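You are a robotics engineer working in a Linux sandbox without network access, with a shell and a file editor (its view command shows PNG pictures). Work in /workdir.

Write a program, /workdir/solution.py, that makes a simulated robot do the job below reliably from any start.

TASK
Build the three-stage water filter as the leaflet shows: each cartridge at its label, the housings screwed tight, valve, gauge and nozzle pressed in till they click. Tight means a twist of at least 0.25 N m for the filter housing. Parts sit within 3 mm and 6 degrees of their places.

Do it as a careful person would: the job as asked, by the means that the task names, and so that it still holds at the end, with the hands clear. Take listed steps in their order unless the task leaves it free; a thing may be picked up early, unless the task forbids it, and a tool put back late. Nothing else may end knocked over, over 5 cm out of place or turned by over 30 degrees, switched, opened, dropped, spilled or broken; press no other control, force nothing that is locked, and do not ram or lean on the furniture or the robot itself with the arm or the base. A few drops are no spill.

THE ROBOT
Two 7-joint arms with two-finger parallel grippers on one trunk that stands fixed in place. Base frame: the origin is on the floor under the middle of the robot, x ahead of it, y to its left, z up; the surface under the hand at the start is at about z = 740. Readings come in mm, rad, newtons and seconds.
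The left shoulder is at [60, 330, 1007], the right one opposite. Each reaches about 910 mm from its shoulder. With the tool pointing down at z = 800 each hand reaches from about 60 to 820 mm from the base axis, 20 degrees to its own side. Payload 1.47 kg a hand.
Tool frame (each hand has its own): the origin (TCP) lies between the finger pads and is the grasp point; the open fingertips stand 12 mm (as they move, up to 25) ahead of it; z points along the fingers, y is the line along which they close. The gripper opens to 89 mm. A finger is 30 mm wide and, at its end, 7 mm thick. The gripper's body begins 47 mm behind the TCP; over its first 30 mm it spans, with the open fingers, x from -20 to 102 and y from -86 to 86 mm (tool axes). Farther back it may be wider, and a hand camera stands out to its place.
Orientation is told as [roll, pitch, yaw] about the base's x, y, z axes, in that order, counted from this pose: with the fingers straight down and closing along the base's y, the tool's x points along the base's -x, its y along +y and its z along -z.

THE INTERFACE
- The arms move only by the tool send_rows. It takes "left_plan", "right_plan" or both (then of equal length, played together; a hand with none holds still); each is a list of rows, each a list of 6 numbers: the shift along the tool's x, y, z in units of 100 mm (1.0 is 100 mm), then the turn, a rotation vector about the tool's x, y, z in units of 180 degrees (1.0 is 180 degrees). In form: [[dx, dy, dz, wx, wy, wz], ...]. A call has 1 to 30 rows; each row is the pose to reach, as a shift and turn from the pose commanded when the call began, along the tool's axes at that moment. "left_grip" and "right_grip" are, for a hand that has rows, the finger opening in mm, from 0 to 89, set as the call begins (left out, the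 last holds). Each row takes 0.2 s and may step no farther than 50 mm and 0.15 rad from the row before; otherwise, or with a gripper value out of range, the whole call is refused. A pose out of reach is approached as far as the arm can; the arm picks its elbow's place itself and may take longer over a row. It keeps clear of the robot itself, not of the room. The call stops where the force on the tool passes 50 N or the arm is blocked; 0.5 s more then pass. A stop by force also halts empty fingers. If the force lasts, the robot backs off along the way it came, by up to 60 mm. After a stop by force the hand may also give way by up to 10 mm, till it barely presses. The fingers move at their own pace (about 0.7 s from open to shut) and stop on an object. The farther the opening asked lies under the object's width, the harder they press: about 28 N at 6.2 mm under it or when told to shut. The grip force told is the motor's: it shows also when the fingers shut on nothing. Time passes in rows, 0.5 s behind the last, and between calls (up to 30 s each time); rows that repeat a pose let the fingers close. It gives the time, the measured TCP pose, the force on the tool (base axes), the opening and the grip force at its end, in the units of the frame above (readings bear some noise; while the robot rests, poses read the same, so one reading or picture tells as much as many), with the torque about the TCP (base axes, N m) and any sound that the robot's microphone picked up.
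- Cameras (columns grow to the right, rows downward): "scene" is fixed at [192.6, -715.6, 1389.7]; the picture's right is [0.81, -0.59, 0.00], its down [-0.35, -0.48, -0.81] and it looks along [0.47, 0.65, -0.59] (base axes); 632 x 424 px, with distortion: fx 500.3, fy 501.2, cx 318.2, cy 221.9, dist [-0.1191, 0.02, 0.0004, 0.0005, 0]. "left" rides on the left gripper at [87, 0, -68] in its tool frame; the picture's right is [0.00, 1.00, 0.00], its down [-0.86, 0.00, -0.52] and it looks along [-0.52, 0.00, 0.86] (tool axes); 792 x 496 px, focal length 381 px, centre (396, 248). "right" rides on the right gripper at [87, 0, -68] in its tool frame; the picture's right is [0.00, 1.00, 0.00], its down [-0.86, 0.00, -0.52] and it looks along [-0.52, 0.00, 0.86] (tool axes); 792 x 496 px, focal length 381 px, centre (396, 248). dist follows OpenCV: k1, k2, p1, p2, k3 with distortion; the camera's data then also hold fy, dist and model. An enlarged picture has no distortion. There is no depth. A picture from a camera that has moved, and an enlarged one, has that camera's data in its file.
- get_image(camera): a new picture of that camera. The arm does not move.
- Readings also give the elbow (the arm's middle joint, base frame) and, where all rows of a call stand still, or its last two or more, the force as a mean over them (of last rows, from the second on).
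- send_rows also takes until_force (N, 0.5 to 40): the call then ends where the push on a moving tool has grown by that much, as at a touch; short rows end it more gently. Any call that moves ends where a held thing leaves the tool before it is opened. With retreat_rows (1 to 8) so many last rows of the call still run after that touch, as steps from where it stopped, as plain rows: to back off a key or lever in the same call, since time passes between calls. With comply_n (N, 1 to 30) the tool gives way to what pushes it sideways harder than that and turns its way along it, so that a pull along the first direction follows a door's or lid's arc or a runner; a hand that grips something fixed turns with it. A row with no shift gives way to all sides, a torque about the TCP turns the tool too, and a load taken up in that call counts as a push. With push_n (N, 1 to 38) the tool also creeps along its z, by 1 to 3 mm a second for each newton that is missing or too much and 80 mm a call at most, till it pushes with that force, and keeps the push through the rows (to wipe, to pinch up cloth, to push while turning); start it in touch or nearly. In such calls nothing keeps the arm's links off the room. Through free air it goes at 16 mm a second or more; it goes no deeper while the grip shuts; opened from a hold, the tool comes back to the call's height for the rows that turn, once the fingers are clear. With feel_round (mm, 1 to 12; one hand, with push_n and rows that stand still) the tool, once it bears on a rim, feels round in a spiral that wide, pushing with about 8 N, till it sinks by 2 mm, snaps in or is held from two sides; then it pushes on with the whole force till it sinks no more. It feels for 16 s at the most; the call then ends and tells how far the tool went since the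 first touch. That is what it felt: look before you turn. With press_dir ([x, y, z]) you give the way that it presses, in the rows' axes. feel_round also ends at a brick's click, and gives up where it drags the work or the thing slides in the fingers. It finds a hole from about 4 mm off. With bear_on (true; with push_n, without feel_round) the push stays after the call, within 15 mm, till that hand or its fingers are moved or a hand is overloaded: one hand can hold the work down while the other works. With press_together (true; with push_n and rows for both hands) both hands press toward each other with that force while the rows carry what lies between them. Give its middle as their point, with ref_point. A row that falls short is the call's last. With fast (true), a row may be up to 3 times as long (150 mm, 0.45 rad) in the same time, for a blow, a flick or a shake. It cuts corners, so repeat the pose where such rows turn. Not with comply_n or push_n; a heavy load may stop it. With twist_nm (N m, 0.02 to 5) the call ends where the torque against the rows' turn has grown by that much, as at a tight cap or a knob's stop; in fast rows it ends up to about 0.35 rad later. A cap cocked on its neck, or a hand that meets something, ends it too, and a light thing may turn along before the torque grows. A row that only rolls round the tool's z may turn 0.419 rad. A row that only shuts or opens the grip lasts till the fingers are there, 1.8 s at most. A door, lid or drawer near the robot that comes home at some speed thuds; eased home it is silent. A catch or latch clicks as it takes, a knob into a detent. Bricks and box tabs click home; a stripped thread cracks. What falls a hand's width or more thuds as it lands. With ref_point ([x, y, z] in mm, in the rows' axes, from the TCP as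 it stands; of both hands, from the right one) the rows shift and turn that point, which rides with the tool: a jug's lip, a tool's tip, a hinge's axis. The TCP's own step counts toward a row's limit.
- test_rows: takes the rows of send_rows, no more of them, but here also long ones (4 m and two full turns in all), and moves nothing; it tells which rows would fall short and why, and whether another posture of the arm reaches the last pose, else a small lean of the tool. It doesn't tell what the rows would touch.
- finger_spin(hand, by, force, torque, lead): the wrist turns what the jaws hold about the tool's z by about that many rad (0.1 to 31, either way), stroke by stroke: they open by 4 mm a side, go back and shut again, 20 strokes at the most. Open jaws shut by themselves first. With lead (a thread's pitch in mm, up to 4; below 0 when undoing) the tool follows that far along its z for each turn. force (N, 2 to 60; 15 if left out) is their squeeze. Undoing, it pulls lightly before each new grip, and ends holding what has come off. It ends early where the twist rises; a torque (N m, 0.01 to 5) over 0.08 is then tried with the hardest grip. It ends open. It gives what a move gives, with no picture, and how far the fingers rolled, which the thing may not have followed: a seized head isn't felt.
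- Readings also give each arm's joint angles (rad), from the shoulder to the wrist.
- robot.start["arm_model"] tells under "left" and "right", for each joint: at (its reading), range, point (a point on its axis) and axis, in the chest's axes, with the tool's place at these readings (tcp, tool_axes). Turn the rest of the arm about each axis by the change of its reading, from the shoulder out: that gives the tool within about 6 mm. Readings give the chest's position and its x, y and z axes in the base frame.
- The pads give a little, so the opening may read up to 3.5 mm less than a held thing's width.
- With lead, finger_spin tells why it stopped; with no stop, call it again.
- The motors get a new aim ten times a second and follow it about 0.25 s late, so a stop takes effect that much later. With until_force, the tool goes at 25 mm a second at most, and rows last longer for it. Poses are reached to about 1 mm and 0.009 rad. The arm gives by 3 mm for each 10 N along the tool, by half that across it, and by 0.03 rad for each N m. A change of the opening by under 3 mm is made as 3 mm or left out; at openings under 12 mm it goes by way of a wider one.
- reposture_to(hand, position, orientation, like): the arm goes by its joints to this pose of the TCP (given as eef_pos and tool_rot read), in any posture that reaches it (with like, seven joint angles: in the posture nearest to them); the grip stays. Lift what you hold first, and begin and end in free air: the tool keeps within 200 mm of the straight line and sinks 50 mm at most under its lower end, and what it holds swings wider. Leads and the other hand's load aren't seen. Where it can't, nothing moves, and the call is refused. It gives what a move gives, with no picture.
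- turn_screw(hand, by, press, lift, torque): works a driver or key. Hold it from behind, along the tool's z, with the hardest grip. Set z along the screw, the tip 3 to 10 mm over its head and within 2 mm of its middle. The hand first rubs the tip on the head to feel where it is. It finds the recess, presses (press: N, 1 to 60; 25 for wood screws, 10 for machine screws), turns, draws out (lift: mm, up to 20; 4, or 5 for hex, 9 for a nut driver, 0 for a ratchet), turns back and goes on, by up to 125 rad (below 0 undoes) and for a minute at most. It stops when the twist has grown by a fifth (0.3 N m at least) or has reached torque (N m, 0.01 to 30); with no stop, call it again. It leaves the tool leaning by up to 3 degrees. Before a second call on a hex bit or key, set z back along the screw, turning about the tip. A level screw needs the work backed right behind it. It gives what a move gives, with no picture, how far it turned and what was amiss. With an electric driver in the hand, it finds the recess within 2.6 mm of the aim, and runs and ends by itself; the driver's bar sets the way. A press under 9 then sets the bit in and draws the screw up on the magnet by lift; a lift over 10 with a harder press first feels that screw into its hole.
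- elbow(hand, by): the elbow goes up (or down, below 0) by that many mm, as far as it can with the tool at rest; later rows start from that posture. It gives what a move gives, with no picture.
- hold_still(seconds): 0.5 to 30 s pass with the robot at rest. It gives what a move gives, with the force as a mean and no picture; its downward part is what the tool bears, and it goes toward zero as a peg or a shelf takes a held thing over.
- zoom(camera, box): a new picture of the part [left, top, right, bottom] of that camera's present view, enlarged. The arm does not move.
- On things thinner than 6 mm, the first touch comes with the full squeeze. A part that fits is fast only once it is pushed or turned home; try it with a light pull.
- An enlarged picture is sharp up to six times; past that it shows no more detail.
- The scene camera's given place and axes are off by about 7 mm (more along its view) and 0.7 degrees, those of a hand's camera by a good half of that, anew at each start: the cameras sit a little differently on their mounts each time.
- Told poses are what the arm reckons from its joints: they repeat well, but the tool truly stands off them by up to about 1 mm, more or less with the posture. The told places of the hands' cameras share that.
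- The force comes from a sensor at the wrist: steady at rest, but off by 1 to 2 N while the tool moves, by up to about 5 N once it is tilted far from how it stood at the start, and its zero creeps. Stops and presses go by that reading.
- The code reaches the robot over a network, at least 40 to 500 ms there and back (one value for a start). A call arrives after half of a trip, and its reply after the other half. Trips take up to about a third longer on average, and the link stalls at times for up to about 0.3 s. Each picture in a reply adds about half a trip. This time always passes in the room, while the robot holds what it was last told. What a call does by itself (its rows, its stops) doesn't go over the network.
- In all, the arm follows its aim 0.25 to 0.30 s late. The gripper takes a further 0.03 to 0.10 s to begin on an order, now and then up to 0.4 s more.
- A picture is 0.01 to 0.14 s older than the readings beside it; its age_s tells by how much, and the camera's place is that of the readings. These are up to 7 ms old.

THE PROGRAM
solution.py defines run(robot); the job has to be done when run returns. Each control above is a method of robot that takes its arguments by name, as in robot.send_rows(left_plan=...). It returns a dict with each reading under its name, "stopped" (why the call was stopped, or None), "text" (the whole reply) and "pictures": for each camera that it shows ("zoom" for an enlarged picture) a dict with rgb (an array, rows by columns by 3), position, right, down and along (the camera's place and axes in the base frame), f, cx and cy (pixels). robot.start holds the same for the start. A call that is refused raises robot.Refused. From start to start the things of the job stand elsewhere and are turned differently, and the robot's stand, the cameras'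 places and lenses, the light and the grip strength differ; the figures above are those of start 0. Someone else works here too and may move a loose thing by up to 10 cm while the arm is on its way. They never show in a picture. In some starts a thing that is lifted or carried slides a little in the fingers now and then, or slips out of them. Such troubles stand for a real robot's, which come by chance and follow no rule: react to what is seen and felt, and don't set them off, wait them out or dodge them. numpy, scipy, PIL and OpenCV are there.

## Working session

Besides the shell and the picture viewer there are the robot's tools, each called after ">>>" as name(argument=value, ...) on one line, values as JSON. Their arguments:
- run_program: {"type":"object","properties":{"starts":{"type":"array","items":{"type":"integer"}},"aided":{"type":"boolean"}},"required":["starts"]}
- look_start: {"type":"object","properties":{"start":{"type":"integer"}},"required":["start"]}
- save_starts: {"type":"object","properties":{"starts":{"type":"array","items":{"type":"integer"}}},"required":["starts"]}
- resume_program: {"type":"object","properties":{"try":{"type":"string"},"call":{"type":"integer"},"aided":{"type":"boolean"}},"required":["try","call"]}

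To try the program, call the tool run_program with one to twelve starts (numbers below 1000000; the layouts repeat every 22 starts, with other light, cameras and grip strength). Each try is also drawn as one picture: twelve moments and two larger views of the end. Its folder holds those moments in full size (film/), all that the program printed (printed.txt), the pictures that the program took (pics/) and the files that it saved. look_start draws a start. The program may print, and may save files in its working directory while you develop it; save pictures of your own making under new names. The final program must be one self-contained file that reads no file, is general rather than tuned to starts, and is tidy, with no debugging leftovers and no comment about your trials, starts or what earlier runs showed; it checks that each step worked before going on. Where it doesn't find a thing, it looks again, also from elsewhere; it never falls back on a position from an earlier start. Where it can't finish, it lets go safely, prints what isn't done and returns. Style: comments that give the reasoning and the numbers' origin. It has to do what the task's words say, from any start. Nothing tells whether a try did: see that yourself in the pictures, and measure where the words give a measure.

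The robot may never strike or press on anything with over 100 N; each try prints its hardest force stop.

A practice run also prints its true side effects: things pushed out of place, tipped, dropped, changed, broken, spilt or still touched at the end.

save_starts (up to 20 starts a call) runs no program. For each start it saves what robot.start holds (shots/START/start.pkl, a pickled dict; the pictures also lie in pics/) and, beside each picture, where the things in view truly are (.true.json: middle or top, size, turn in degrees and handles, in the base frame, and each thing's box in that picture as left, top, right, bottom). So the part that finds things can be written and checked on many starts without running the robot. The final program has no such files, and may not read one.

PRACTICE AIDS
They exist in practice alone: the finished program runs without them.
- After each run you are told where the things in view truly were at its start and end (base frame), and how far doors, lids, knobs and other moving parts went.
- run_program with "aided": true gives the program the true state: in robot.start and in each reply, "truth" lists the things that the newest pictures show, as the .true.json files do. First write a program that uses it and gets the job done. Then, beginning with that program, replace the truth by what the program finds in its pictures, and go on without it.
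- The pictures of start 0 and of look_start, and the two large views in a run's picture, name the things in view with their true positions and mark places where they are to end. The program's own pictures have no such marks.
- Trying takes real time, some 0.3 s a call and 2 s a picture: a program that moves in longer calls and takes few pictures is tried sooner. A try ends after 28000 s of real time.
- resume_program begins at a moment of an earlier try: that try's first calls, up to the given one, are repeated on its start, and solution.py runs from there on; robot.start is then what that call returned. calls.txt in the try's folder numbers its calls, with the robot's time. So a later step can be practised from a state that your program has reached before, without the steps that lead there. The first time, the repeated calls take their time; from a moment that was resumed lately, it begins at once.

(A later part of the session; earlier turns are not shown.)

```bash
cd /workdir; sed -n 1,380p src/p7_job.py
```

```text
# ---------------------------------------------------------------------------
# Keeping track of the things, and getting about among them.
# ---------------------------------------------------------------------------

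# What there is to find. Those things come first that hide or hold others.
STOCK = [LEAFLET, *STANDS, *[RING] * 3, *CARTRIDGES.values(), *[HOUSING] * 3, VALVE, GAUGE, NOZZLE, *[TUBE] * 3]
IN_REACH = (150, -1050), (1150, 1050)
OVER_LEAFLET = 1020.0  # the leaflet is the tallest thing; its top stands at 1004
SURE, DOUBTFUL = 0.2, 0.12  # things have a merit of 0.25 to 0.7 where they are, and near 0 elsewhere


def viewpoint(eye, yaw, lean):
    """The tool pose that puts its camera at `eye`. At a lean of 31 degrees that looks straight down."""
    attitude = turn(z=rad(yaw)) @ pose(TOOL_DOWN) @ turn(y=rad(lean))
    return shift(*eye) @ attitude @ shift(*-CAMERA[:3, 3])


def backed(stance):
    return stance.tool @ shift(z=-stance.back)


class Bench:
    """The table with what is known to be on it, and the two arms."""

    def __init__(self, robot):
        self.arms = [Arm(robot, "left"), Arm(robot, "right")]
        self.things = []
        self.room = Room(self.arms, self.things, OVER_LEAFLET)
        self.manifold = self.table = None
        self.slid = {kind: np.zeros(3) for kind in STANDS}  # how far the hands have moved these
        self.refuted = []  # things that have turned out not to be where they were taken to be
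        self.lost = []  # where missing things were last seen
        self.stance = None  # the latest that a hand has made for
        self.asides = itertools.cycle((70, -70, 0))  # each look over the table is from a little elsewhere

    def all_of(self, kind):
        return [thing for thing in self.things if thing.kind is kind]

    def forget(self, thing):
        self.things.remove(thing)
        self.refuted.append(thing)

    def clicks(self):
        return sum(arm.clicks for arm in self.arms)

    # --- getting about ---

    def go(self, arm, tool, joints=None):
        """Takes an arm to a pose: straight if that is near, else up, across and down."""
        (joints,), _ = arm.chain.solve(tool, joints)
        if not self.room.straight(arm, tool, joints):
            self.rise(arm)
            for stop in self.room.route(arm, self.room.clear_above(arm, tool, joints)[1]):
                arm.swing(stop)
        arm.line(tool)

    def rise(self, arm):
        arm.ascend((self.room.clear_above(arm, arm.aim, arm.joints)[0] - arm.aim)[2, 3])

    def park(self, *arms):
        for arm in arms:
            if apart(arm.pose, parking(arm)) > 20:
                self.go(arm, parking(arm))

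    def use(self, arm):
        """Only one arm at a time is over the table."""
        self.park(*(other for other in self.arms if other is not arm))

    def hover(self, stance, height=HOVER):
        arm, self.stance = stance.arm, stance
        self.use(arm)
        arm.grip(stance.opening)
        self.go(arm, raised(backed(stance), height), stance.joints)

    def withdraw(self, stance):
        """Lets go of what the hand holds, and leaves it by the planned way."""
        arm = stance.arm
        arm.load = None
        arm.grip(stance.opening)
        if stance.back:
            arm.line(arm.aim @ shift(z=-stance.back), 8)
        arm.ascend(HOVER, 10)

    # --- looking ---

    def pictures_from(self, arm, tools):
        """Pictures from those of some poses that an arm can take safely."""
        views = []
        for tool in tools:
            joints, good = arm.chain.solve(tool)
            if good[0] and (self.room.clearance(arm, tool, joints)[:, 0] > (AMPLE - 5, -5)).all():
                self.use(arm)
                try:
                    self.go(arm, tool)
                except Refusal:
                    continue
                if not arm.load and arm.opening < WIDEST - 5:
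                    arm.grip(WIDEST)
                views.append(arm.picture())
        return views

    def overview(self, aside=0.0):
        """Eight pictures from 460 mm above the table, which show each place in reach at least twice."""
        return [view for arm in self.arms for view in self.pictures_from(arm, [
            viewpoint((x - abs(aside), arm.side * y + aside, 1200), 180, 31)
            for x, y in ((480, 560), (780, 520), (780, 170), (480, 170))])]

    def look_round(self, arm, spot, distance, count):
        """Pictures of a spot, from sides that differ as much as the arm allows."""
        tools = [viewpoint(spot, yaw, lean) @ CAMERA @ shift(z=-distance) @ inverse(CAMERA)
                 for lean in (45, 0, 60, 20) for yaw in range(180, 540, 30)]
        joints, good = arm.chain.solve(tools)
        good &= (self.room.clearance(arm, tools, joints).T > (AMPLE - 5, -5)).all(1)
        tools, chosen = [tool for tool, fine in zip(tools, good) if fine], []
        while tools and len(chosen) < count:
            chosen.append(max(tools, key=lambda tool: min((apart(tool @ CAMERA, other @ CAMERA) for other in chosen), default=0)))
        return self.pictures_from(arm, sorted(chosen, key=lambda tool: wrap(yaw_of(tool))))

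    def look_down(self, spot, distance):
        """A picture from straight over a spot, from the working arm if that gets there."""
        tools = [viewpoint(spot + distance * UP, yaw, 31) for yaw in range(0, 360, 30)]
        for arm in sorted(self.arms, key=lambda arm: arm is not self.working_arm()):
            for i in np.argsort(np.abs(arm.chain.solve(tools)[0] - arm.joints).sum(1)):
                for view in self.pictures_from(arm, [tools[i]]):
                    return view
        raise Trouble("no camera gets over its goal")

    def working_arm(self):
        return max(self.arms, key=lambda arm: apart(arm.pose, parking(arm)))

    def nearest_arm(self, spot):
        return min(self.arms, key=lambda arm: np.linalg.norm(arm.chain.shoulder - spot))

    def survey(self):
        """Finds the manifold, calibrates both cameras on it, and then finds all the rest."""
        for arm in self.arms:
            arm.mounting = np.eye(4)
            arm.ascend(max(0, OVER_LEAFLET + 90 - arm.pose[2, 3]))
        views, self.room.cruise = [], OVER_LEAFLET
        for aside in (0, 70, -70):
            self.things.clear()
            views = views[-8:] + self.overview(aside)
            self.table = Plan(views, [], *IN_REACH).table()
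            for kind in (MANIFOLD, LEAFLET):
                worth, thing = Plan(views, self.things, *IN_REACH).search(kind, self.table)
                self.things += [thing] if worth > DOUBTFUL else []
            if len(self.things) == 2:
                break
        else:
            raise Trouble("the manifold and the leaflet are not to be seen")
        self.manifold, leaflet = self.things
        self.manifold.fitted, self.room.cruise = True, CRUISE
        middle = apply(self.manifold.pose, (0, 0, DECK))
        close = [view for arm in self.arms[::-1] for view in self.look_round(arm, middle + (0, 50 * arm.side, 0), 270, 4)]
        calibrate(self.arms, self.manifold, views + close)
        if merit(self.manifold, close, ()) < SURE:
            raise Trouble("the views of the manifold do not agree")
        self.things.remove(leaflet)  # it is found anew, now that the cameras are known
        self.take_stock(views, *IN_REACH)
        for _ in range(2):
            if self.missing():
                self.take_stock(self.overview(next(self.asides)), *IN_REACH)
        return close

    def missing(self):
        return list((collections.Counter(STOCK) - collections.Counter(thing.kind for thing in self.things)).elements())

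    def take_stock(self, views, low, high, fallen=False):
        """Forgets the things that new pictures show to be gone, and looks for all that are missing.
        A poor match is looked at from nearer by."""
        for thing in list(self.things):
            inside = (low < thing.middle[:2]).all() and (thing.middle[:2] < high).all()
            if inside and not thing.fitted and self.gone(thing, views):
                self.forget(thing)
        for kind in self.missing() if views else ():
            worth, thing = Plan(views, self.things, low, high, self.refuted).search(kind, self.table, fallen)
            if DOUBTFUL / 2 < worth < 1.4 * SURE:
                views = views + self.look_round(self.nearest_arm(thing.middle), thing.middle, 260, 3)
                worth, thing = Plan(views, self.things, low, high, self.refuted).search(kind, self.table, fallen)
            if worth > SURE:
                self.things.append(thing)

    def gone(self, thing, views, doubt=3.0):
        """Whether pictures show that a thing is not where it was. If it is there, its pose is refined."""
        others = [other for other in self.things if other is not thing]
        some = thing.skin[::len(thing.kind.skin) // 30]
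        views = best_views(thing, [view for view in views if view.sees(some, others).mean() > 0.4], others) if views else []
        if not views:
            return False
        guesses = [Thing(thing.kind, thing.pose)]
        if thing.kind is NOZZLE and abs(thing.pose[2, 2]) < 0.3:  # from afar, a shadow may have passed for its thin spout
            guesses.append(Thing(NOZZLE, thing.pose @ turn(z=2 * math.atan2(*thing.pose[2, 1::-1]))))
        for guess in guesses:
            fit(guess, views, others, (doubt, doubt, 0, 0, 0, doubt / max(thing.kind.radius, 40)))
        worth = [merit(guess, views, others) - 0.04 * i for i, guess in enumerate(guesses)]
        if max(worth) < DOUBTFUL:
            return True
        thing.pose = guesses[np.argmax(worth)].pose
        return False

    def search_near(self, spot):
        """Looks for what is missing: round a spot first, and then all over the table."""
        spot = np.array([*spot[:2], TABLE])
        self.take_stock(self.look_round(self.nearest_arm(spot), spot, 360, 4), spot[:2] - 260, spot[:2] + 260, True)
        if self.missing():
            self.take_stock(self.overview(next(self.asides)), *IN_REACH, True)


# ---------------------------------------------------------------------------
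# Handling single things.
# ---------------------------------------------------------------------------

# The way of a fingertip that cocks a ring: its distance from the peg's axis, and its height. It comes
# down beside the ring, slides up the post below it, goes in over the peg, and lets the ring down.
COCKING = [(34, 80), (34, 45), (34, 13), (25, 13.5), (24.6, 15.3), (24.3, 17), (24, 19), (23, 21), (21.5, 22),
           (19.5, 22.7), (19.5, 22.7), (22, 23.5), (25, 25), (28, 26), (31, 28)]
COCKING_OPENING = 66  # the other finger stays clear of the ring


class Hands(Bench):
    """Picking things up and setting them down."""

    def picks(self, thing, anyhow=False):
        """The ways to take a part so that it can be fitted, or else to take a thing anyhow."""
        if thing.kind is not RING:
            return self.room.picks(itertools.chain(rod_grips(thing) if thing.kind not in STANDS else (),
                                                   loose_grips(thing) if anyhow else ()))
        peg, side, spare = self.peg_under(thing), self.raised_side(thing), 0
        sides = [(0, spin[:3, 0]) for spin in ROUND[::2]] if side is None else [(0, side)]
        if self.needs_cocking(thing):  # best where it overhangs most, and the hand can roll
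            sides = [(ramp((peg - thing.middle) @ side, 0.5, 2) + min(self.cocking_ways(thing, side, ring_attitude(side)))[0], side)
                     for _, side in sides]
            spare = RING_RADIUS  # for that the tool goes over the ring's middle
        return self.room.picks(ring_grips(thing, sides, TABLE if peg is None else peg[2]), spare)

    def holder_of(self, ring):
        return next((holder for holder in self.all_of(HOLDER) if holder.distance(ring.middle) < 8), None)

    def riders(self, stand):
        """The parts that lie on a stand or stick in it."""
        return [thing for thing in self.things if thing is not stand
                and (self.holder_of(thing) is stand if thing.kind is RING else stand.distance(thing.skin).min() < -4)]

    def peg_under(self, ring):
        """The top of the holder's post or the manifold's boss that a ring lies on, if any."""
        pegs = [apply(holder.pose, (x, 0, PEG_TOP)) for holder in self.all_of(HOLDER) for x in POSTS]
        pegs += [apply(self.manifold.pose, (x, 0, BOSS_TOP)) for x in BOSSES]
        return next((peg for peg in pegs if np.linalg.norm(peg - ring.middle) < 22), None)

    def raised_side(self, ring):
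        """The side at which a ring stands up, if it does. Round a peg it can lie flat only within 2.1 mm
        of the middle; riding on the peg, it is farther off by 0.8 mm for each degree of its tilt."""
        peg, slope = self.peg_under(ring), -ring.pose[:3, 2] * (1, 1, 0)
        evidence = 30 * slope if peg is None else 45 * slope + (peg - ring.middle) * (1, 1, 0)
        return unit(evidence) if np.linalg.norm(evidence) > 4 else None

    def needs_cocking(self, thing):
        return thing.kind is RING and self.holder_of(thing) and self.raised_side(thing) is None

    def cocking_ways(self, ring, side, attitude):
        """The tool's ways for cocking a ring, each with its cost. Rolled outward, the pad gets under
        the ring's overhang like a ramp; upright, it lifts by friction alone."""
        foot, room = self.peg_under(ring) - PEG_TOP * UP, self.room.without(self.holder_of(ring))
        points, needs = probe(COCKING_OPENING)
        for roll in (20, 10, 0):
            hand = turn(*rad(roll) * np.cross(UP, side)) @ ring_tool(np.zeros(3), side, attitude, COCKING_OPENING)
            way = [shift(*foot + reach * side + height * UP) @ hand for reach, height in COCKING]
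            cramped = room.gaps(np.array([apply(tool, points) for tool in way]), needs, ring)[0].min() < 0
            yield (20 - roll) / 15 + 3 * cramped, way

    def come_to(self, thing, plan):
        """Hovers over a thing, ready to grip it. It or a neighbour may have been moved since they were
        last seen. One picture can mislead in the hand's shadow, so it only calls for a closer look."""
        for _ in range(3):
            move = plan()
            if not move:
                raise Trouble(f"there is no way to move the {thing.kind.name}")
            self.hover(move.pick)
            view, before = move.pick.arm.picture(), thing.pose
            for other in [other for other in self.things if not other.fitted and other.distance(thing.middle) < 150]:
                if self.gone(other, [view]) and not other.doubted:
                    other.doubted = True
                    raise Mishap(f"the {other.kind.name} seems not to be where it was")
            tool = thing.pose @ inverse(before) @ move.pick.tool
            if apart(tool, move.pick.tool) < 3 and twisted(tool, move.pick.tool) < 0.3:
                return move._replace(pick=move.pick._replace(tool=tool))
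        raise Trouble(f"the {thing.kind.name} does not keep still")

    def reach_in(self, stance):
        """Goes from the hover to the grip, stopping at any touch."""
        arm = stance.arm
        arm.line(raised(backed(stance), arm.aim[2, 3] - backed(stance)[2, 3]))
        for tool in (backed(stance), stance.tool) if stance.back else (stance.tool,):
            if arm.touch(tool, 5, 2.5) and apart(arm.pose, tool) > 2.5:
                raise Trouble("the fingers met something on their way")
        arm.settle(stance.tool)

    @staticmethod
    def close_on(arm, thing, held, least, most):
        """Shuts the fingers, which have to stop between two openings. If they miss a wide thing, they go no
        farther than that, or they might hit its neighbours."""
        for opening in (least - 2, 0) if least > 30 else (0,):
            arm.grip(opening)
            if not least < arm.opening < most:
                there = thing.fitted and arm.opening > opening + 1.5
                raise Trouble(f"the fingers did not close on the {thing.kind.name}", None if there else thing)
        arm.load, arm.held = thing, held

    def grasp(self, thing, plan):
        """Takes hold of a thing as `plan` says, and returns that move."""
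        move = self.come_to(thing, plan)
        arm = move.pick.arm
        if thing.kind is RING:
            for attempt in itertools.count():
                if not self.needs_cocking(thing):
                    break
                if attempt == 3:
                    raise Trouble("the seal ring does not come up")
                self.cock(thing, move.pick, 1.2 * attempt)
                move = self.come_to(thing, plan)
                arm = move.pick.arm
            self.reach_in(move.pick)
            # The ring is 4 mm high, so the fingertips have to be right down; yet they must not drag.
            if arm.touch(raised(arm.aim, -7), 2, 0.6):
                arm.follow([raised(arm.aim, 0.5)])
            self.close_on(arm, thing, inverse(arm.pose) @ thing.pose, 2.5, 16)
        else:
            # The pads' give hides up to 3.5 mm, and a part may roll to a narrower side.
            self.reach_in(move.pick)
            self.close_on(arm, thing, move.grip.held, 5 if move.grip.swing else max(5, move.grip.width - 10), move.grip.width + 6)
        return move

    def take(self, thing, plan):
        """Picks a thing up, and returns the arm."""
        arm = self.grasp(thing, plan).pick.arm
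        if arm.touch(raised(arm.aim, 30), 14, 3):
            raise Trouble(f"the {thing.kind.name} is stuck")
        return arm

    def slides(self, stand):
        """The poses to which a stand can be slid. It has to end within 5 cm of its place; 36 mm leave
        some room for the nudges that it gets when its parts are taken."""
        room = Room(self.arms, [thing for thing in self.things if thing not in self.riders(stand)])
        for spin in ROUND[::2]:
            way = [shift(*share * (36 * spin[:3, 0] - self.slid[stand.kind])) @ stand.pose for share in (0.3, 0.6, 1)]
            if room.free(stand, way):
                yield way[-1]

    def slide(self, stand, plan):
        """Slides a block or the holder the short way along the table, which keeps it level under its parts."""
        move = self.grasp(stand, plan)
        arm, before, riders = move.pick.arm, stand.middle, self.riders(stand)
        arm.touch(raised(move.put.tool, arm.aim[2, 3] + 0.5 - move.put.tool[2, 3]), 10, 3)
        way = (stand.middle - before) * (1, 1, 0)
        self.slid[stand.kind] += way
        for rider in riders:
            rider.pose = shift(*way) @ rider.pose
        self.withdraw(move.put)
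        stand.pose = raised(stand.pose, before[2] - stand.middle[2])
        self.gone(stand, [arm.picture()], 5)

    def rake(self, thing):
        """Draws a part out of a corner in which no grip is to be had. Where it then lies has to be seen."""
        stance, way = self.room.rake(thing)
        if not stance:
            raise Trouble(f"no hand gets at the {thing.kind.name}")
        arm = stance.arm
        self.hover(stance)
        arm.touch(backed(stance), 3, 2.5)
        arm.touch(stance.tool, 3)
        if arm.touch(raised(arm.aim, -9), 3) and thing.distance(apply(arm.pose, probe(0)[0])).min() < 3:
            # On its back they hold by friction, for which 4 N are some ten times its weight.
            arm.line(shift(*way) @ arm.aim, 3, push_n=4, press_dir=(-arm.aim[2, :3]).tolist())
        else:
            arm.line(raised(arm.aim, 1.5))  # they are behind it, and must not scrape along the ground
            arm.touch(shift(*way) @ arm.aim, 12, 2.5)
        arm.ascend(HOVER, 10)
        self.things.remove(thing)
```

```bash
cd /workdir; sed -n 380,700p src/p7_job.py
```

```text
        self.things.remove(thing)
        self.lost.append(thing.middle)
        raise Trouble(f"the {thing.kind.name} had to be raked out of a corner")

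    def cock(self, ring, stance, further):
        """A ring lies too close round its peg for a finger to get inside. So one finger pushes its
        wall inward and upward, till that side rides on top of the peg. Where that has failed, it goes
        in `further`; at worst the holder slides that little bit."""
        arm = stance.arm
        side = unit(stance.tool[:3, 1] * (1, 1, 0))
        side *= np.sign(side @ (stance.tool[:3, 3] - ring.middle))
        ways = list(self.cocking_ways(ring, side, pose(stance.tool[:3, :3])))
        way = next((way for _, way in sorted(ways) if arm.chain.solve(way, stance.joints)[1].all()), ways[-1][1])
        arm.grip(COCKING_OPENING)
        arm.line(way[0])
        self.reach_in(stance._replace(tool=way[2], back=0))
        arm.line(way[3], 3)
        arm.follow([shift(*-further * side) @ tool for tool in way[4:]])
        arm.line(way[0], 12)
        view = arm.picture()
        self.gone(self.holder_of(ring), [view], 4)
        ring.pose = shift(*self.peg_under(ring) - 4 * side - 1.5 * UP) @ turn(*rad(4) * np.cross(side, UP))
        fit(ring, [view], self.things, (4, 4, 1, 0.04, 0.04, 0))

    def measure_load(self, arm, view, felt=False):
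        """Finds how a part really sits in the fingers. They keep it in their middle plane, but in
        that plane it may have slid or swung. These look much alike, unless the height of its end has
        just been `felt`. A ring may tip about the line along which it is held.
        Each guess is a slide, a doubt, and a handicap for how unlikely it is."""
        thing, axis = arm.load, arm.load.pose[:3, 2]
        if thing.kind is RING:
            frame = arm.pose @ shift(z=fingertip(arm.opening))
            guesses = [(0, (1.5, 1, 1, 0.08, 0.04, 0), 0), (0, (4, 1.5, 3, 0.3, 0.15, 0), 0.06)]
        else:
            sideways = unit(np.cross(arm.pose[:3, 1], axis))
            pads = apply(arm.pose, (0, 0, fingertip(arm.opening) - PAD))
            frame = pose(np.column_stack([sideways, np.cross(axis, sideways), axis]),
                         thing.pose[:3, 3] + axis * (axis @ (pads - thing.pose[:3, 3])))
            spin = thing.kind.one_sided
            firm, loose = (0.8, 0.6, 1.2, 0.008, 0.02, 0.2 * spin), (2.5, 0.6, 2.5, 0.008, 0.1, 0.3 * spin)
            guesses = [(slide, firm, 0.03 * bool(slide)) for slide in range(-18, 7, 3)]
            guesses += [(slide, loose, 0.14) for slide in range(-15, 6, 5)]
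            if felt:
                guesses = [(0, np.multiply(loose, (1, 1, 0.2, 1, 1, 1)), 0)]
        others = [other for other in self.things if other is not thing]
        usual, tried = len(support(thing, [view], others)), []
        for slide, doubt, handicap in guesses:
            guess = Thing(thing.kind, shift(*slide * axis) @ thing.pose)
            fit(guess, [view], others, doubt, frame)
            # Summed, not averaged: a guess that explains more of the part's length is the better one.
            tried.append(((support(guess, [view], others) - 0.3).sum() - handicap * usual, guess.pose))
        thing.pose = max(tried, key=lambda entry: entry[0])[1]
        arm.held = inverse(arm.pose) @ thing.pose

    @staticmethod
    def present_grip(arm):
        """The grip by which the load is aimed. A ring counts as lying flat at the height of the
        fingertips, as it falls flat when it is let go."""
        if arm.load.kind is not RING:
            return Grip(0, arm.pose, arm.held, arm.opening + 1)
        tips = apply(arm.pose, [(x, 0, fingertip(arm.opening)) for x in (-PAD, PAD)])[:, 2].min()
        return Grip(0, arm.pose, inverse(arm.pose) @ shift(*arm.load.middle[:2], tips), 6)

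    def put(self, arm, goals, rise=HOVER):
        """The stance in which an arm's load gets to one of some poses."""
        self.stance = self.room.put(arm, arm.load, self.present_grip(arm), goals, rise)
        if not self.stance:
            raise Trouble(f"the {arm.load.kind.name} is held so that it can't be set down")
        return self.stance

    def table_poses(self, thing):
        """Groups of poses in which a thing could rest on the free table, with room all round for a
        hand. Its present attitude comes first, and the places that both arms reach best."""
        spots = np.array([(x, y, TABLE + 10.0) for x in range(340, 700, 20) for y in range(-400, 401, 20)
                          if cv2.pointPolygonTest(self.table, (x, y), True) > 60])
        room = np.min([other.distance(spots) for other in self.things if other is not thing], 0)
        costs, chosen = 3 * ramp(room, 130, 50) + np.hypot(spots[:, 0] - 460, spots[:, 1] / 1.5) / 150, []
        for i in np.argsort(costs):
            if room[i] > 55 and all(np.linalg.norm(spots[i] - spot) > 110 for spot in chosen):
                chosen.append(spots[i])
        rests = [rest for rest, _ in thing.kind.on_table if rest[2, 2] > -0.5]
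        if thing.kind is RING:
            rests = [shift(z=3)]
        elif abs(thing.pose[2, 2]) < 0.25:
            rests.insert(0, shift(*-thing.middle[:2], -apply(thing.pose, thing.kind.fine)[:, 2].min()) @ thing.pose)
        for rest, spot in itertools.product(rests, chosen[:3]):
            yield [shift(*spot[:2], TABLE) @ spin @ rest for spin in ROUND[::2]]

    def set_down(self, arm, goals):
        """Sets the load down gently on the table, and sees where it has come to rest."""
        thing, stance = arm.load, self.put(arm, goals)
        self.go(arm, raised(stance.tool, 40), stance.joints)
        arm.touch(raised(arm.aim, TABLE - 8 - thing.skin[:, 2].min()), 3)
        arm.follow([raised(arm.aim, 0.5)])
        thing.pose = arm.pose @ self.present_grip(arm).held
        self.withdraw(stance)
        thing.pose = at_rest(thing)
        if self.gone(thing, [arm.picture()], 6):
            raise Trouble(f"the {thing.kind.name} has rolled away", thing)

    def from_above(self, thing, tips, width, turning=0.0):
        """The easiest stance of a hand along a standing part's axis, with the fingertips `tips` mm over
        that part's foot, from which the wrist can turn it by some angle. A spout has to lie along the pads."""
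        grips = [grip_at(0, thing.pose @ shift(z=tips + PAD) @ spin @ pose(TOOL_DOWN), width, thing.pose)
                 for spin in ROUND[::12 if thing.kind is NOZZLE else 1]]
        stances = [self.room.stance(strain + 0.2 * (apart(arm.pose, parking(arm)) < 20), arm, grips[i].tool, joints, thing, thing.pose, width)
                   for arm in self.arms for strain, i, joints in self.room.reachable(arm, [grip.tool for grip in grips], 45)
                   if arm.chain.can_roll(joints, turning)]
        if not any(stances):
            raise Trouble(f"no hand gets at the {thing.kind.name} from above")
        return min(filter(None, stances), key=lambda stance: stance.cost)

    def set_fingers_on(self, thing, opening):
        """Sets the fingertips lightly on top of a standing part. Returns the arm and how high the part's foot is."""
        top = thing.kind.top
        stance = self.from_above(thing, top + 6, opening)._replace(opening=opening, back=0)
        arm = stance.arm
        self.hover(stance, 40)
        arm.touch(raised(stance.tool, -20), 3)
        return arm, arm.pose[2, 3] - fingertip(opening) - top


# ---------------------------------------------------------------------------
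# The job.
# ---------------------------------------------------------------------------

TIGHT = 0.45     # N m: the 0.25 asked for, and room for the thread's friction and the sensor's error
HARDEST = 47.0   # N: push fits take up to 45, and the robot stops at 50
SEALED = 5.0     # mm over its home: here a fitting has passed its seal, stands firm and meets its catch
# For each fitting: the fingertips' height and its width where it is held from above.
TOP_GRIPS = {VALVE: (55, 12), GAUGE: (32, 38), NOZZLE: (49, 8)}
ATTEMPTS = 12


class Place:
    """Where a part belongs. Over the manifold's foot, its lower end meets what guides it at the
    height `entry`, is let go at `rest`, and ends at `home`."""

    def __init__(self, kind, frame, entry, rest, home):
        self.kind, self.frame, self.entry, self.rest, self.home = kind, frame, entry, rest, home
        self.thing, self.done = None, False
        self.clicks = 0  # how many had been heard before the part was put in
        self.goals = [(0, raised(frame, rest) @ spin) for spin in ROUND]
        self.rise = max(entry - rest + 28, HOVER)


def upright(where):
    """The attitude nearest to a pose's in which its z axis points up."""
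    axis = np.cross(where[:3, 2], UP)
    return turn(*unit(axis) * tilt_of(where)) @ pose(where[:3, :3])


class Job(Hands):
    def __init__(self, robot):
        super().__init__(robot)
        self.places = []
        self.nooks = itertools.cycle(itertools.product((-150, 150), (110, -110), (0,)))  # round the manifold

    def lay_out(self, views):
        """The places in the leaflet's order. Each cartridge has the colour of its label."""
        def at(x, y=0.0, facing=0.0):
            return self.manifold.pose @ shift(x, y) @ turn(z=rad(facing))

        def share(label, colour):
            points = apply(self.manifold.pose, label.skin(3))
            return sum(view.sample(view.colours[colour], view.project(points)[0])[view.sees(points, self.things)].sum(dtype=float)
                       for view in views)

        colours = max(itertools.permutations(CARTRIDGES), key=lambda order: np.prod([1 + share(*pair) for pair in zip(LABELS, order)]))
        tube_top = DECK + 88
        self.places = [
            *(Place(RING, at(x), BOSS_TOP, BOSS_TOP + 3, DECK) for x in BOSSES),
            *(Place(TUBE, at(x), BOSS_TOP, DECK, DECK) for x in BOSSES),
            *(Place(CARTRIDGES[colour], at(x), tube_top, BOSS_TOP, BOSS_TOP) for x, colour in zip(BOSSES, colours)),
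            *(Place(HOUSING, at(x), tube_top, BOSS_TOP - 3, DECK + RING_HEIGHT) for x in BOSSES),
            *(Place(kind, at(*port, facing), PORT_TOP, PORT_TOP - STEM + SEALED, PORT_TOP - STEM)
              for kind, port, facing in ((VALVE, VALVE_PORT, -90), (GAUGE, GAUGE_PORT, 0), (NOZZLE, NOZZLE_PORT, 0)))]

    # --- getting a part into a hand ---

    def direct(self, thing, place, room=None, limit=DEAREST):
        """The move straight to a place. A ring that leans steeply has to be laid flat first."""
        if thing.kind is RING and tilt_of(thing.pose) > rad(22):
            return None
        return (room or self.room).move(thing, self.picks(thing), place.goals, place.rise, limit)

    def move_to(self, thing, goals, picks, limit=DEAREST):
        """Takes a thing to one of some poses, if that can be done."""
        def plan():
            return self.room.move(thing, self.picks(thing, True), goals, HOVER, limit)

        if not goals or not self.room.move(thing, picks, goals, HOVER, limit):
            return False
        if thing.kind in STANDS:
            self.slide(thing, plan)
        else:
            self.set_down(self.take(thing, plan), goals)
        return True

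    def draw_near(self, ring):
        """Slides the holder toward the robot, if a ring on it lies beyond the reach of an upright hand."""
        holder = self.holder_of(ring)
        outward = (ring.middle - self.nearest_arm(ring.middle).chain.shoulder) * (1, 1, 0)
        if not holder or np.linalg.norm(outward) < UPRIGHT_REACH:
            return False
        gains = [((holder.pose - where)[:3, 3] @ unit(outward), where) for where in self.slides(holder)]
        return self.move_to(holder, [(ramp(gain, 36, 15), where) for gain, where in gains if gain > 15], self.picks(holder, True))

    def bring_near(self, thing, place, room):
        """Takes a part to a stopover on the table if that makes its way easier. Says whether it has a way then."""
        direct = self.direct(thing, place, room)
        if direct and direct.cost < CHEAP:
            return True
        if thing.kind is RING and self.draw_near(thing):
            return self.bring_near(thing, place, room)
        picks = self.picks(thing, True)
        for poses in itertools.islice(self.table_poses(thing), 9 if self.room.first_pick(thing, picks) else 0):
            alike = abs(poses[0][2, 2]) > 0.5 and not thing.kind.one_sided
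            onward = [self.direct(Thing(thing.kind, where), place, room.without(thing), CHEAP) for where in poses[:1 if alike else None]]
            goals = [(move.cost / 2, where) for move, where in zip(itertools.cycle(onward), poses) if move]
            if self.move_to(thing, goals, picks, direct.cost - REGRIP if direct else DEAREST):
                return True
        return bool(direct)

    def make_room(self, thing):
        """Moves a neighbour away from a part that no hand gets at, best one that alone is to blame.
        Another part is set aside, a stand is slid."""
        picks = self.picks(thing, True)
        near = [other for other in self.things if other is not thing and not other.fitted and other.kind is not LEAFLET
                and other.distance(thing.skin).min() < 70 and not (other.kind is RING and self.holder_of(other))]
        for other in sorted(near, key=lambda other: (not self.room.without(other).first_pick(thing, picks), other.distance(thing.middle))):
            if other.kind in STANDS:
                freed = [(self.room.without(other, Thing(other.kind, where)).first_pick(thing, picks), where) for where in self.slides(other)]
                goals = [(pick.cost, where) for pick, where in freed if pick]
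            else:
                goals = [(i, where) for i, poses in enumerate(self.table_poses(other)) for where in poses]
            if self.move_to(other, goals, self.picks(other, True)):
                return True
        return False

    def find_way(self, thing, place, room):
        for _ in range(3):
            if self.bring_near(thing, place, room):
                return
            if not self.make_room(thing):
                break
        self.rake(thing)

    def prepare(self):
        """The housings will bar the way to fittings that lie behind the manifold, so those are fetched
        beforehand. The gauge goes first, as it topples at a touch; then those that need no room made."""
        built = [Thing(HOUSING, raised(place.frame, place.home)) for place in self.places if place.kind is HOUSING]

        def room():
            return Room(self.arms, built + [thing for thing in self.things if thing.kind in (MANIFOLD, LEAFLET, *STANDS, *TOP_GRIPS)])

        places = sorted((place for place in self.places if place.kind in TOP_GRIPS), key=lambda place: place.kind is not GAUGE)
        for place in [place for place in places if not self.bring_near(self.loose(place)[0], place, room())]:
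            self.find_way(self.loose(place)[0], place, room())

    def loose(self, place):
        """The parts that there are for a place. One that lies on the manifold is in the way, so it comes first."""
        things = [thing for thing in self.all_of(place.kind) if not thing.fitted]
        if not things:
            raise Trouble(f"no {place.kind.name} is to be seen")
        return [thing for thing in things if self.manifold.distance(thing.skin).min() < 3 and thing.skin[:, 2].min() > TABLE + 5] or things

    def fetch(self, place):
        """Takes the handiest part for a place, and returns the arm."""
        loose = self.loose(place)
        thing = min(loose, key=lambda thing: getattr(self.direct(thing, place), "cost", DEAREST)) if len(loose) > 1 else loose[0]
        self.find_way(thing, place, self.room)
        return self.take(thing, lambda: self.direct(thing, place))

    # --- fitting it ---

    def mouth(self, place, view):
        """Where a part's lower end has to enter, as seen in the same picture as the part: so the
        errors of the arm and the camera cancel. A core tube may lean in its bore."""
        manifold = Thing(MANIFOLD, self.manifold.pose)
        fit(manifold, [view], [thing for thing in self.things if thing is not self.manifold], (0.8, 0.8, 0.5, 0, 0, 0))
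        foot = manifold.pose @ inverse(self.manifold.pose) @ place.frame
        if place.kind in CARTRIDGES.values():
            tube = min(self.all_of(TUBE), key=lambda tube: apart(tube.pose, foot))
            tube.pose = raised(foot, DECK)
            fit(tube, [view], self.things, (0.3, 0.3, 0.3, 0.015, 0.015, 0), raised(foot, BOSS_TOP - 7))
            return apply(tube.pose, (0, 0, place.entry - DECK)), foot[:3, 3]
        return apply(foot, (0, 0, place.entry)), foot[:3, 3]

    def aim(self, arm, place, felt):
        """Holds the load upright just over its place. Returns the stance, the mouth and the foot of that
        place, and the tool's pose for the load's lower end at the origin. The load is measured from
        24 mm up: lower down, the mouth's rim would be taken for its own."""
        thing = arm.load
        goals = place.goals
        for gap in (36, 16, 16) if thing.kind is RING else (24, 24, 24):
            stance = self.put(arm, goals, place.rise)
            self.go(arm, raised(stance.tool, place.entry - place.rest + gap), stance.joints)
            view = arm.picture()
            self.measure_load(arm, view, felt)
            if thing.kind is RING and tilt_of(thing.pose) > rad(25):
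                raise Trouble("the seal ring hangs askew")
            mouth, foot = self.mouth(place, view)
            held = self.present_grip(arm).held
            now = arm.pose @ held
            goals = [(3 * twisted(spin, np.eye(4)), shift(*foot + place.rest * UP) @ upright(now) @ spin) for spin in ROUND]
            if gap < 36 and tilt_of(now) < rad(3) and np.linalg.norm((now[:3, 3] - mouth)[:2]) < 4:
                break
        tool = upright(now) @ inverse(held)
        arm.settle(shift(*mouth + 14 * UP) @ tool)  # still clear, if the load has slid since
        return stance, mouth, foot, tool

    def guide(self, arm, place):
        """Aims the load at its place, lowers it by feel, and lets it go."""
        thing, fitting = arm.load, place.kind in TOP_GRIPS
        for attempt in range(3):
            stance, mouth, foot, tool = self.aim(arm, place, attempt > 0)
            rest = foot + place.rest * UP
            if thing.kind is RING:
                # The inner finger comes to rest on the boss, and from there the ring falls round it.
                arm.touch(shift(*mouth - 3 * UP) @ tool, 2, 0.8)
```

```bash
cd /workdir; sed -n 700,960p src/p7_job.py
```

```text
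                arm.touch(shift(*mouth - 3 * UP) @ tool, 2, 0.8)
                break
            # A fitting meets its seal 4 mm down. Other parts may seem up to 12 mm higher than they are, after a slide.
            aimed = mouth[2] - 3.5 if fitting else rest[2]
            self.lower(arm, aimed, [shift(*point) @ tool for point in (mouth - 5 * UP, rest - 4 * UP)])
            entered = thing.pose[2, 3] < min(mouth[2] - 1.5, aimed + 12)
            if entered and fitting:
                # Only a push tells the seal, which yields, from the port's rim. The grip passes on some 22 N.
                self.push_past_seal(arm, rest, 18 + 4 * attempt)
                entered = thing.pose[2, 3] < mouth[2] - 6
            if entered:
                break
            # What holds it up is a rim, which tells how high its end truly is.
            rims = [mouth[2], foot[2] + BOSS_TOP] if thing.kind is HOUSING else [mouth[2]]
            rim = min(rims, key=lambda height: abs(height - thing.pose[2, 3]))
            arm.held = inverse(arm.pose) @ raised(thing.pose, rim - thing.pose[2, 3])
            arm.ascend(mouth[2] + 24 - rim, 8)
        else:
            raise Trouble(f"the {thing.kind.name} does not go into its place")
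        arm.follow([raised(arm.aim, 0.5)])
        self.withdraw(stance)

    def insert(self, arm, place):
        """Puts the load into its place. That a round part is there is seen, or in doubt felt;
        a fitting is inspected before it is pressed."""
        thing, place.clicks = arm.load, self.clicks()
        try:
            self.guide(arm, place)
            sure = thing.kind is HOUSING or abs(thing.pose[2, 3] - TABLE - place.rest) < 2.5
        except Mishap:  # what slips out on the last stretch may have fallen right into its place
            if np.linalg.norm((thing.pose - place.frame)[:2, 3]) > 10:
                raise
            self.free_hand(arm)
            sure = False
        thing.pose = raised(place.frame, place.rest)
        if thing.kind is RING:
            self.see_seated(thing, place, arm.picture())
        elif thing.kind not in TOP_GRIPS and not (sure and self.seen_at(thing, thing.pose, arm.picture()) > DOUBTFUL):
            self.feel_in_place(thing, place, place.rest)
        place.thing, thing.fitted = thing, True

    @staticmethod
    def lower(arm, height, way):
        """Lowers the load till it rests. Where a rim holds it up, the hand feels round for the hole:
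        gently, or the part would swing in the fingers."""
        for tool in way:
            if arm.touch(tool, 3.5):
                break
        before = math.inf
        while height + 1.8 < arm.load.pose[2, 3] < before - 1.5:
            before = arm.load.pose[2, 3]
            arm.follow([arm.aim] * 2, push_n=5, feel_round=4, press_dir=(-arm.aim[2, :3]).tolist())
            if arm.load.pose[2, 3] > height:
                arm.follow([raised(arm.aim, 1)])
                arm.touch(raised(arm.aim, height - 4 - arm.load.pose[2, 3]), 3.5)

    def push_past_seal(self, arm, foot, force):
        """Sets a fitting upright in the mouth of its port, and pushes it in so far that it stands alone."""
        held = arm.held
        self.measure_load(arm, arm.picture())
        if np.linalg.norm((arm.load.pose[:3, 3] - foot)[:2]) > 2:  # its end is in the port, so that match is wrong
            arm.held = held
        now = arm.pose @ arm.held
        if tilt_of(now) > rad(2):
            arm.line(shift(*foot[:2], now[2, 3] + 0.5) @ upright(now) @ inverse(arm.held), 1)
        arm.press(force, now[2, 3] - foot[2] - 1.2)

    def seen_at(self, thing, seat, view):
        """How well a picture bears out that a round part stands in some pose, give or take its play."""
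        others, guess = [other for other in self.things if other is not thing], Thing(thing.kind, seat)
        fit(guess, [view], others, (0.8, 0.8, 1, 0.02, 0.02, 0), seat)
        return merit(guess, [view], others)

    def see_seated(self, ring, place, view):
        """Makes sure that a ring lies flat round its boss. Cocked, it has one side on the boss's top."""
        others, seat = [other for other in self.things if other is not ring], raised(place.frame, place.home)
        cocked = [Thing(RING, seat @ way @ shift(3, 0, 7.5) @ turn(y=rad(16))) for way in ROUND[::3]]
        for guess in cocked:
            fit(guess, [view], others, (3, 3, 1, 0.06, 0.06, 0))
        guess, worth = max(cocked, key=lambda guess: merit(guess, [view], others)), self.seen_at(ring, seat, view)
        if merit(guess, [view], others) > max(worth + 0.03, SURE) and tilt_of(guess.pose) > rad(8):
            ring.pose = guess.pose
            raise Trouble("the seal ring lies cocked on its boss")
        if worth < 1.5 * SURE:  # its red shows well, so that a seated ring has 0.6
            raise Trouble("the seal ring is not at its place", ring)
        ring.pose = seat

    def feel_in_place(self, thing, place, highest):
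        """Makes sure by touch that a part's foot is between its home and some height. A core tube is the
        highest thing at its boss, so for a cartridge the fingers come down on either side of it."""
        arm, foot = self.set_fingers_on(thing, 22 * (thing.kind in CARTRIDGES.values()))
        arm.ascend(HOVER)
        thing.pose = raised(place.frame, foot - TABLE)
        if foot - TABLE < place.home - 2.5:
            raise Trouble(f"the {thing.kind.name} is not at its place", thing)
        if foot - TABLE > highest + 2.5:
            fit(thing, [arm.picture()], self.things, (3, 3, 0, 0, 0, 0))
            raise Trouble(f"the {thing.kind.name} is not down in its place")

    def tighten(self, place):
        """Screws a housing down on its ring, and feels that it is down. The thread's pitch is 3 mm."""
        thing = place.thing
        stance = self.from_above(thing, 76, 54)
        arm = stance.arm
        self.hover(stance, 40)
        self.reach_in(stance)
        tight = any("torque" in arm.call("finger_spin", None, hand=arm.name, by=22, force=20, torque=TIGHT, lead=3)
                    for _ in range(2))
        self.withdraw(stance)
        self.feel_in_place(thing, place, place.home)
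        if not tight:
            raise Trouble("the housing does not come tight")

    def inspect(self, place):
        """Finds how deep a fitting stands in its port, how it leans and which way it faces."""
        thing, middle = place.thing, apply(place.frame, (0, 0, 75))
        others = [other for other in self.things if other is not thing]
        views = self.look_round(self.working_arm(), middle, 230, 3)
        seat = raised(place.frame, place.rest)
        guesses = [Thing(thing.kind, raised(seat, height) @ spin) for height in (-4, 3)
                   for spin in (ROUND[::2] if thing.kind.one_sided else ROUND[:1])]
        # Few of its edges tell its turn, so one round is spent on that alone.
        for doubt, keep in (((0.4, 0.4, 2.5, 0.03, 0.03, 0.15), 4), ((0.3, 0.3, 1, 0.02, 0.02, 0.07), 3),
                            ((0, 0, 0, 0, 0, 0.15), 3), ((0.2, 0.2, 0.5, 0.01, 0.01, 0.03), 1)):
            for guess in guesses:
                fit(guess, views, others, doubt, seat, rough=keep > 3)
            guesses = sorted(guesses, key=lambda guess: -merit(guess, views, others))[:keep]
        if merit(guesses[0], views, others) < DOUBTFUL:
            self.feel_in_place(thing, place, place.entry)
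        thing.pose = guesses[0].pose
        # From the side its turn may be 8 degrees off; from above it is good to 2.
        true_turn(thing, self.look_down(middle, 170))

    def seat(self, place):
        """Turns a fitting the way the leaflet shows, and presses it home. That takes more than the
        grip can pass on, so the fingertips bear on the shoulder of valve or nozzle, or on the gauge's rim."""
        thing, pushes = place.thing, 0
        for attempt in range(9):
            self.inspect(place)
            error = wrap(yaw_of(place.frame) - yaw_of(thing.pose))
            height = thing.pose[2, 3] - TABLE
            # The gauge meets its catch only 1 mm over its home, so the height alone proves nothing.
            # Without a click, a part is home only if the hardest push has thrice failed to move it.
            home = height < place.home + SEALED if self.clicks() > place.clicks else height < place.home + SEALED / 2 and pushes > 2
            if home and abs(error) < rad(2 + attempt / 4):
                return
            # Once it is home it turns hard, so a wide turn is checked before the push.
            push = not home and abs(error) < rad(20)
            error = np.clip(error, -2.4, 2.4)  # the wrist's range always has room for this much
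            tips, width = TOP_GRIPS[thing.kind]
            stance = self.from_above(thing, tips, width, error)
            arm = stance.arm
            self.hover(stance, 45)
            self.reach_in(stance)
            self.close_on(arm, thing, inverse(stance.tool) @ thing.pose, width - 4, width + 4)
            goal = shift(*place.frame[:2, 3], TABLE + height) @ turn(z=yaw_of(thing.pose) + error) @ inverse(arm.held)
            arm.line(goal, 10, 0.02 if home else 0.12)
            arm.settle(goal)
            if push and thing.kind is not GAUGE:
                arm.press(HARDEST, 20)
            self.withdraw(stance)
            if push and thing.kind is GAUGE:
                arm, _ = self.set_fingers_on(thing, 26)
                arm.press(HARDEST - 3, 20)
                arm.ascend(20)
            pushes += push
        raise Trouble(f"the {thing.kind.name} does not go home")

    def fill(self, place):
        if not place.thing:
            arm = next((arm for arm in self.arms if arm.load), None) or self.fetch(place)
            self.insert(arm, place)
        if place.kind is HOUSING:
            self.tighten(place)
        elif place.kind in TOP_GRIPS:
            self.seat(place)
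        place.done = True

    # --- when something goes wrong ---

    def free_hand(self, arm):
        """Leaves an arm empty and above the things."""
        if arm.load and not arm.load.fitted:
            self.rise(arm)
            # If the fingers are in the way, it has to drop the last bit.
            self.set_down(arm, [(i + drop, raised(where, drop)) for i, poses in enumerate(self.table_poses(arm.load))
                                for where in poses for drop in (0, 12, 24, 48)])
        arm.load = None
        if apart(arm.pose, parking(arm)) > 20:
            arm.grip(arm.opening + 14)
            self.rise(arm)

    def recover(self):
        """Frees the hands, and looks where the trouble was. What has not turned up there may lie hidden by the manifold."""
        spot = self.working_arm().pose[:3, 3]
        if self.missing():
            spot = self.lost.pop() if self.lost else apply(self.manifold.pose, next(self.nooks))
        for arm in self.arms:
            self.free_hand(arm)
        self.search_near(spot)
        for place, ring in itertools.product(self.places[:3], self.all_of(RING)):
            # A ring may have slipped round a boss by itself.
            if not place.thing and not ring.fitted and apart(ring.pose, raised(place.frame, place.home)) < 3.5:
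                for view in self.look_round(self.nearest_arm(ring.middle), ring.middle, 180, 1):
                    self.see_seated(ring, place, view)
                    place.thing, ring.fitted = ring, True

    def persist(self, step, *arguments):
        """Does a step. After trouble it recovers and tries anew, in another way if the way may be to blame."""
        for arm in self.arms:
            arm.shunned.clear()
        for attempt in range(ATTEMPTS):
            self.stance = None
            try:
                if attempt and self.places:
                    self.recover()
                return step(*arguments)
            except Trouble as trouble:
                print(f"Trying again, as {trouble}.")
                if self.stance and not isinstance(trouble, Mishap):
                    self.stance.arm.shunned.append(self.stance.tool)
                if trouble.lost:
                    self.forget(trouble.lost)
                    self.lost.append(trouble.lost.middle)
                    for place in self.places:
                        if place.thing is trouble.lost:
                            place.thing, place.done = None, False
        raise Trouble(f"{ATTEMPTS} attempts have failed")

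    def build(self):
        self.lay_out(self.persist(self.survey))
        for place in self.places:
            if place is self.places[3]:
                self.persist(self.prepare)
            self.persist(self.fill, place)

    def leave(self):
        """Sets down whatever is still held, and takes the hands away."""
        for arm in self.arms:
            try:
                self.free_hand(arm)
                self.park(arm)
            except Trouble as trouble:
                print(f"The {arm.name} arm stays where it is, as {trouble}.")


def run(robot):
    job = Job(robot)
    try:
        job.build()
    except Exception as trouble:  # whatever the cause, the hands have to let go safely
        undone = [place.kind.name for place in job.places if not place.done] or ["all parts"]
        print(f"Giving up: {trouble}. Not fitted: {', '.join(undone)}.")
    job.leave()
```

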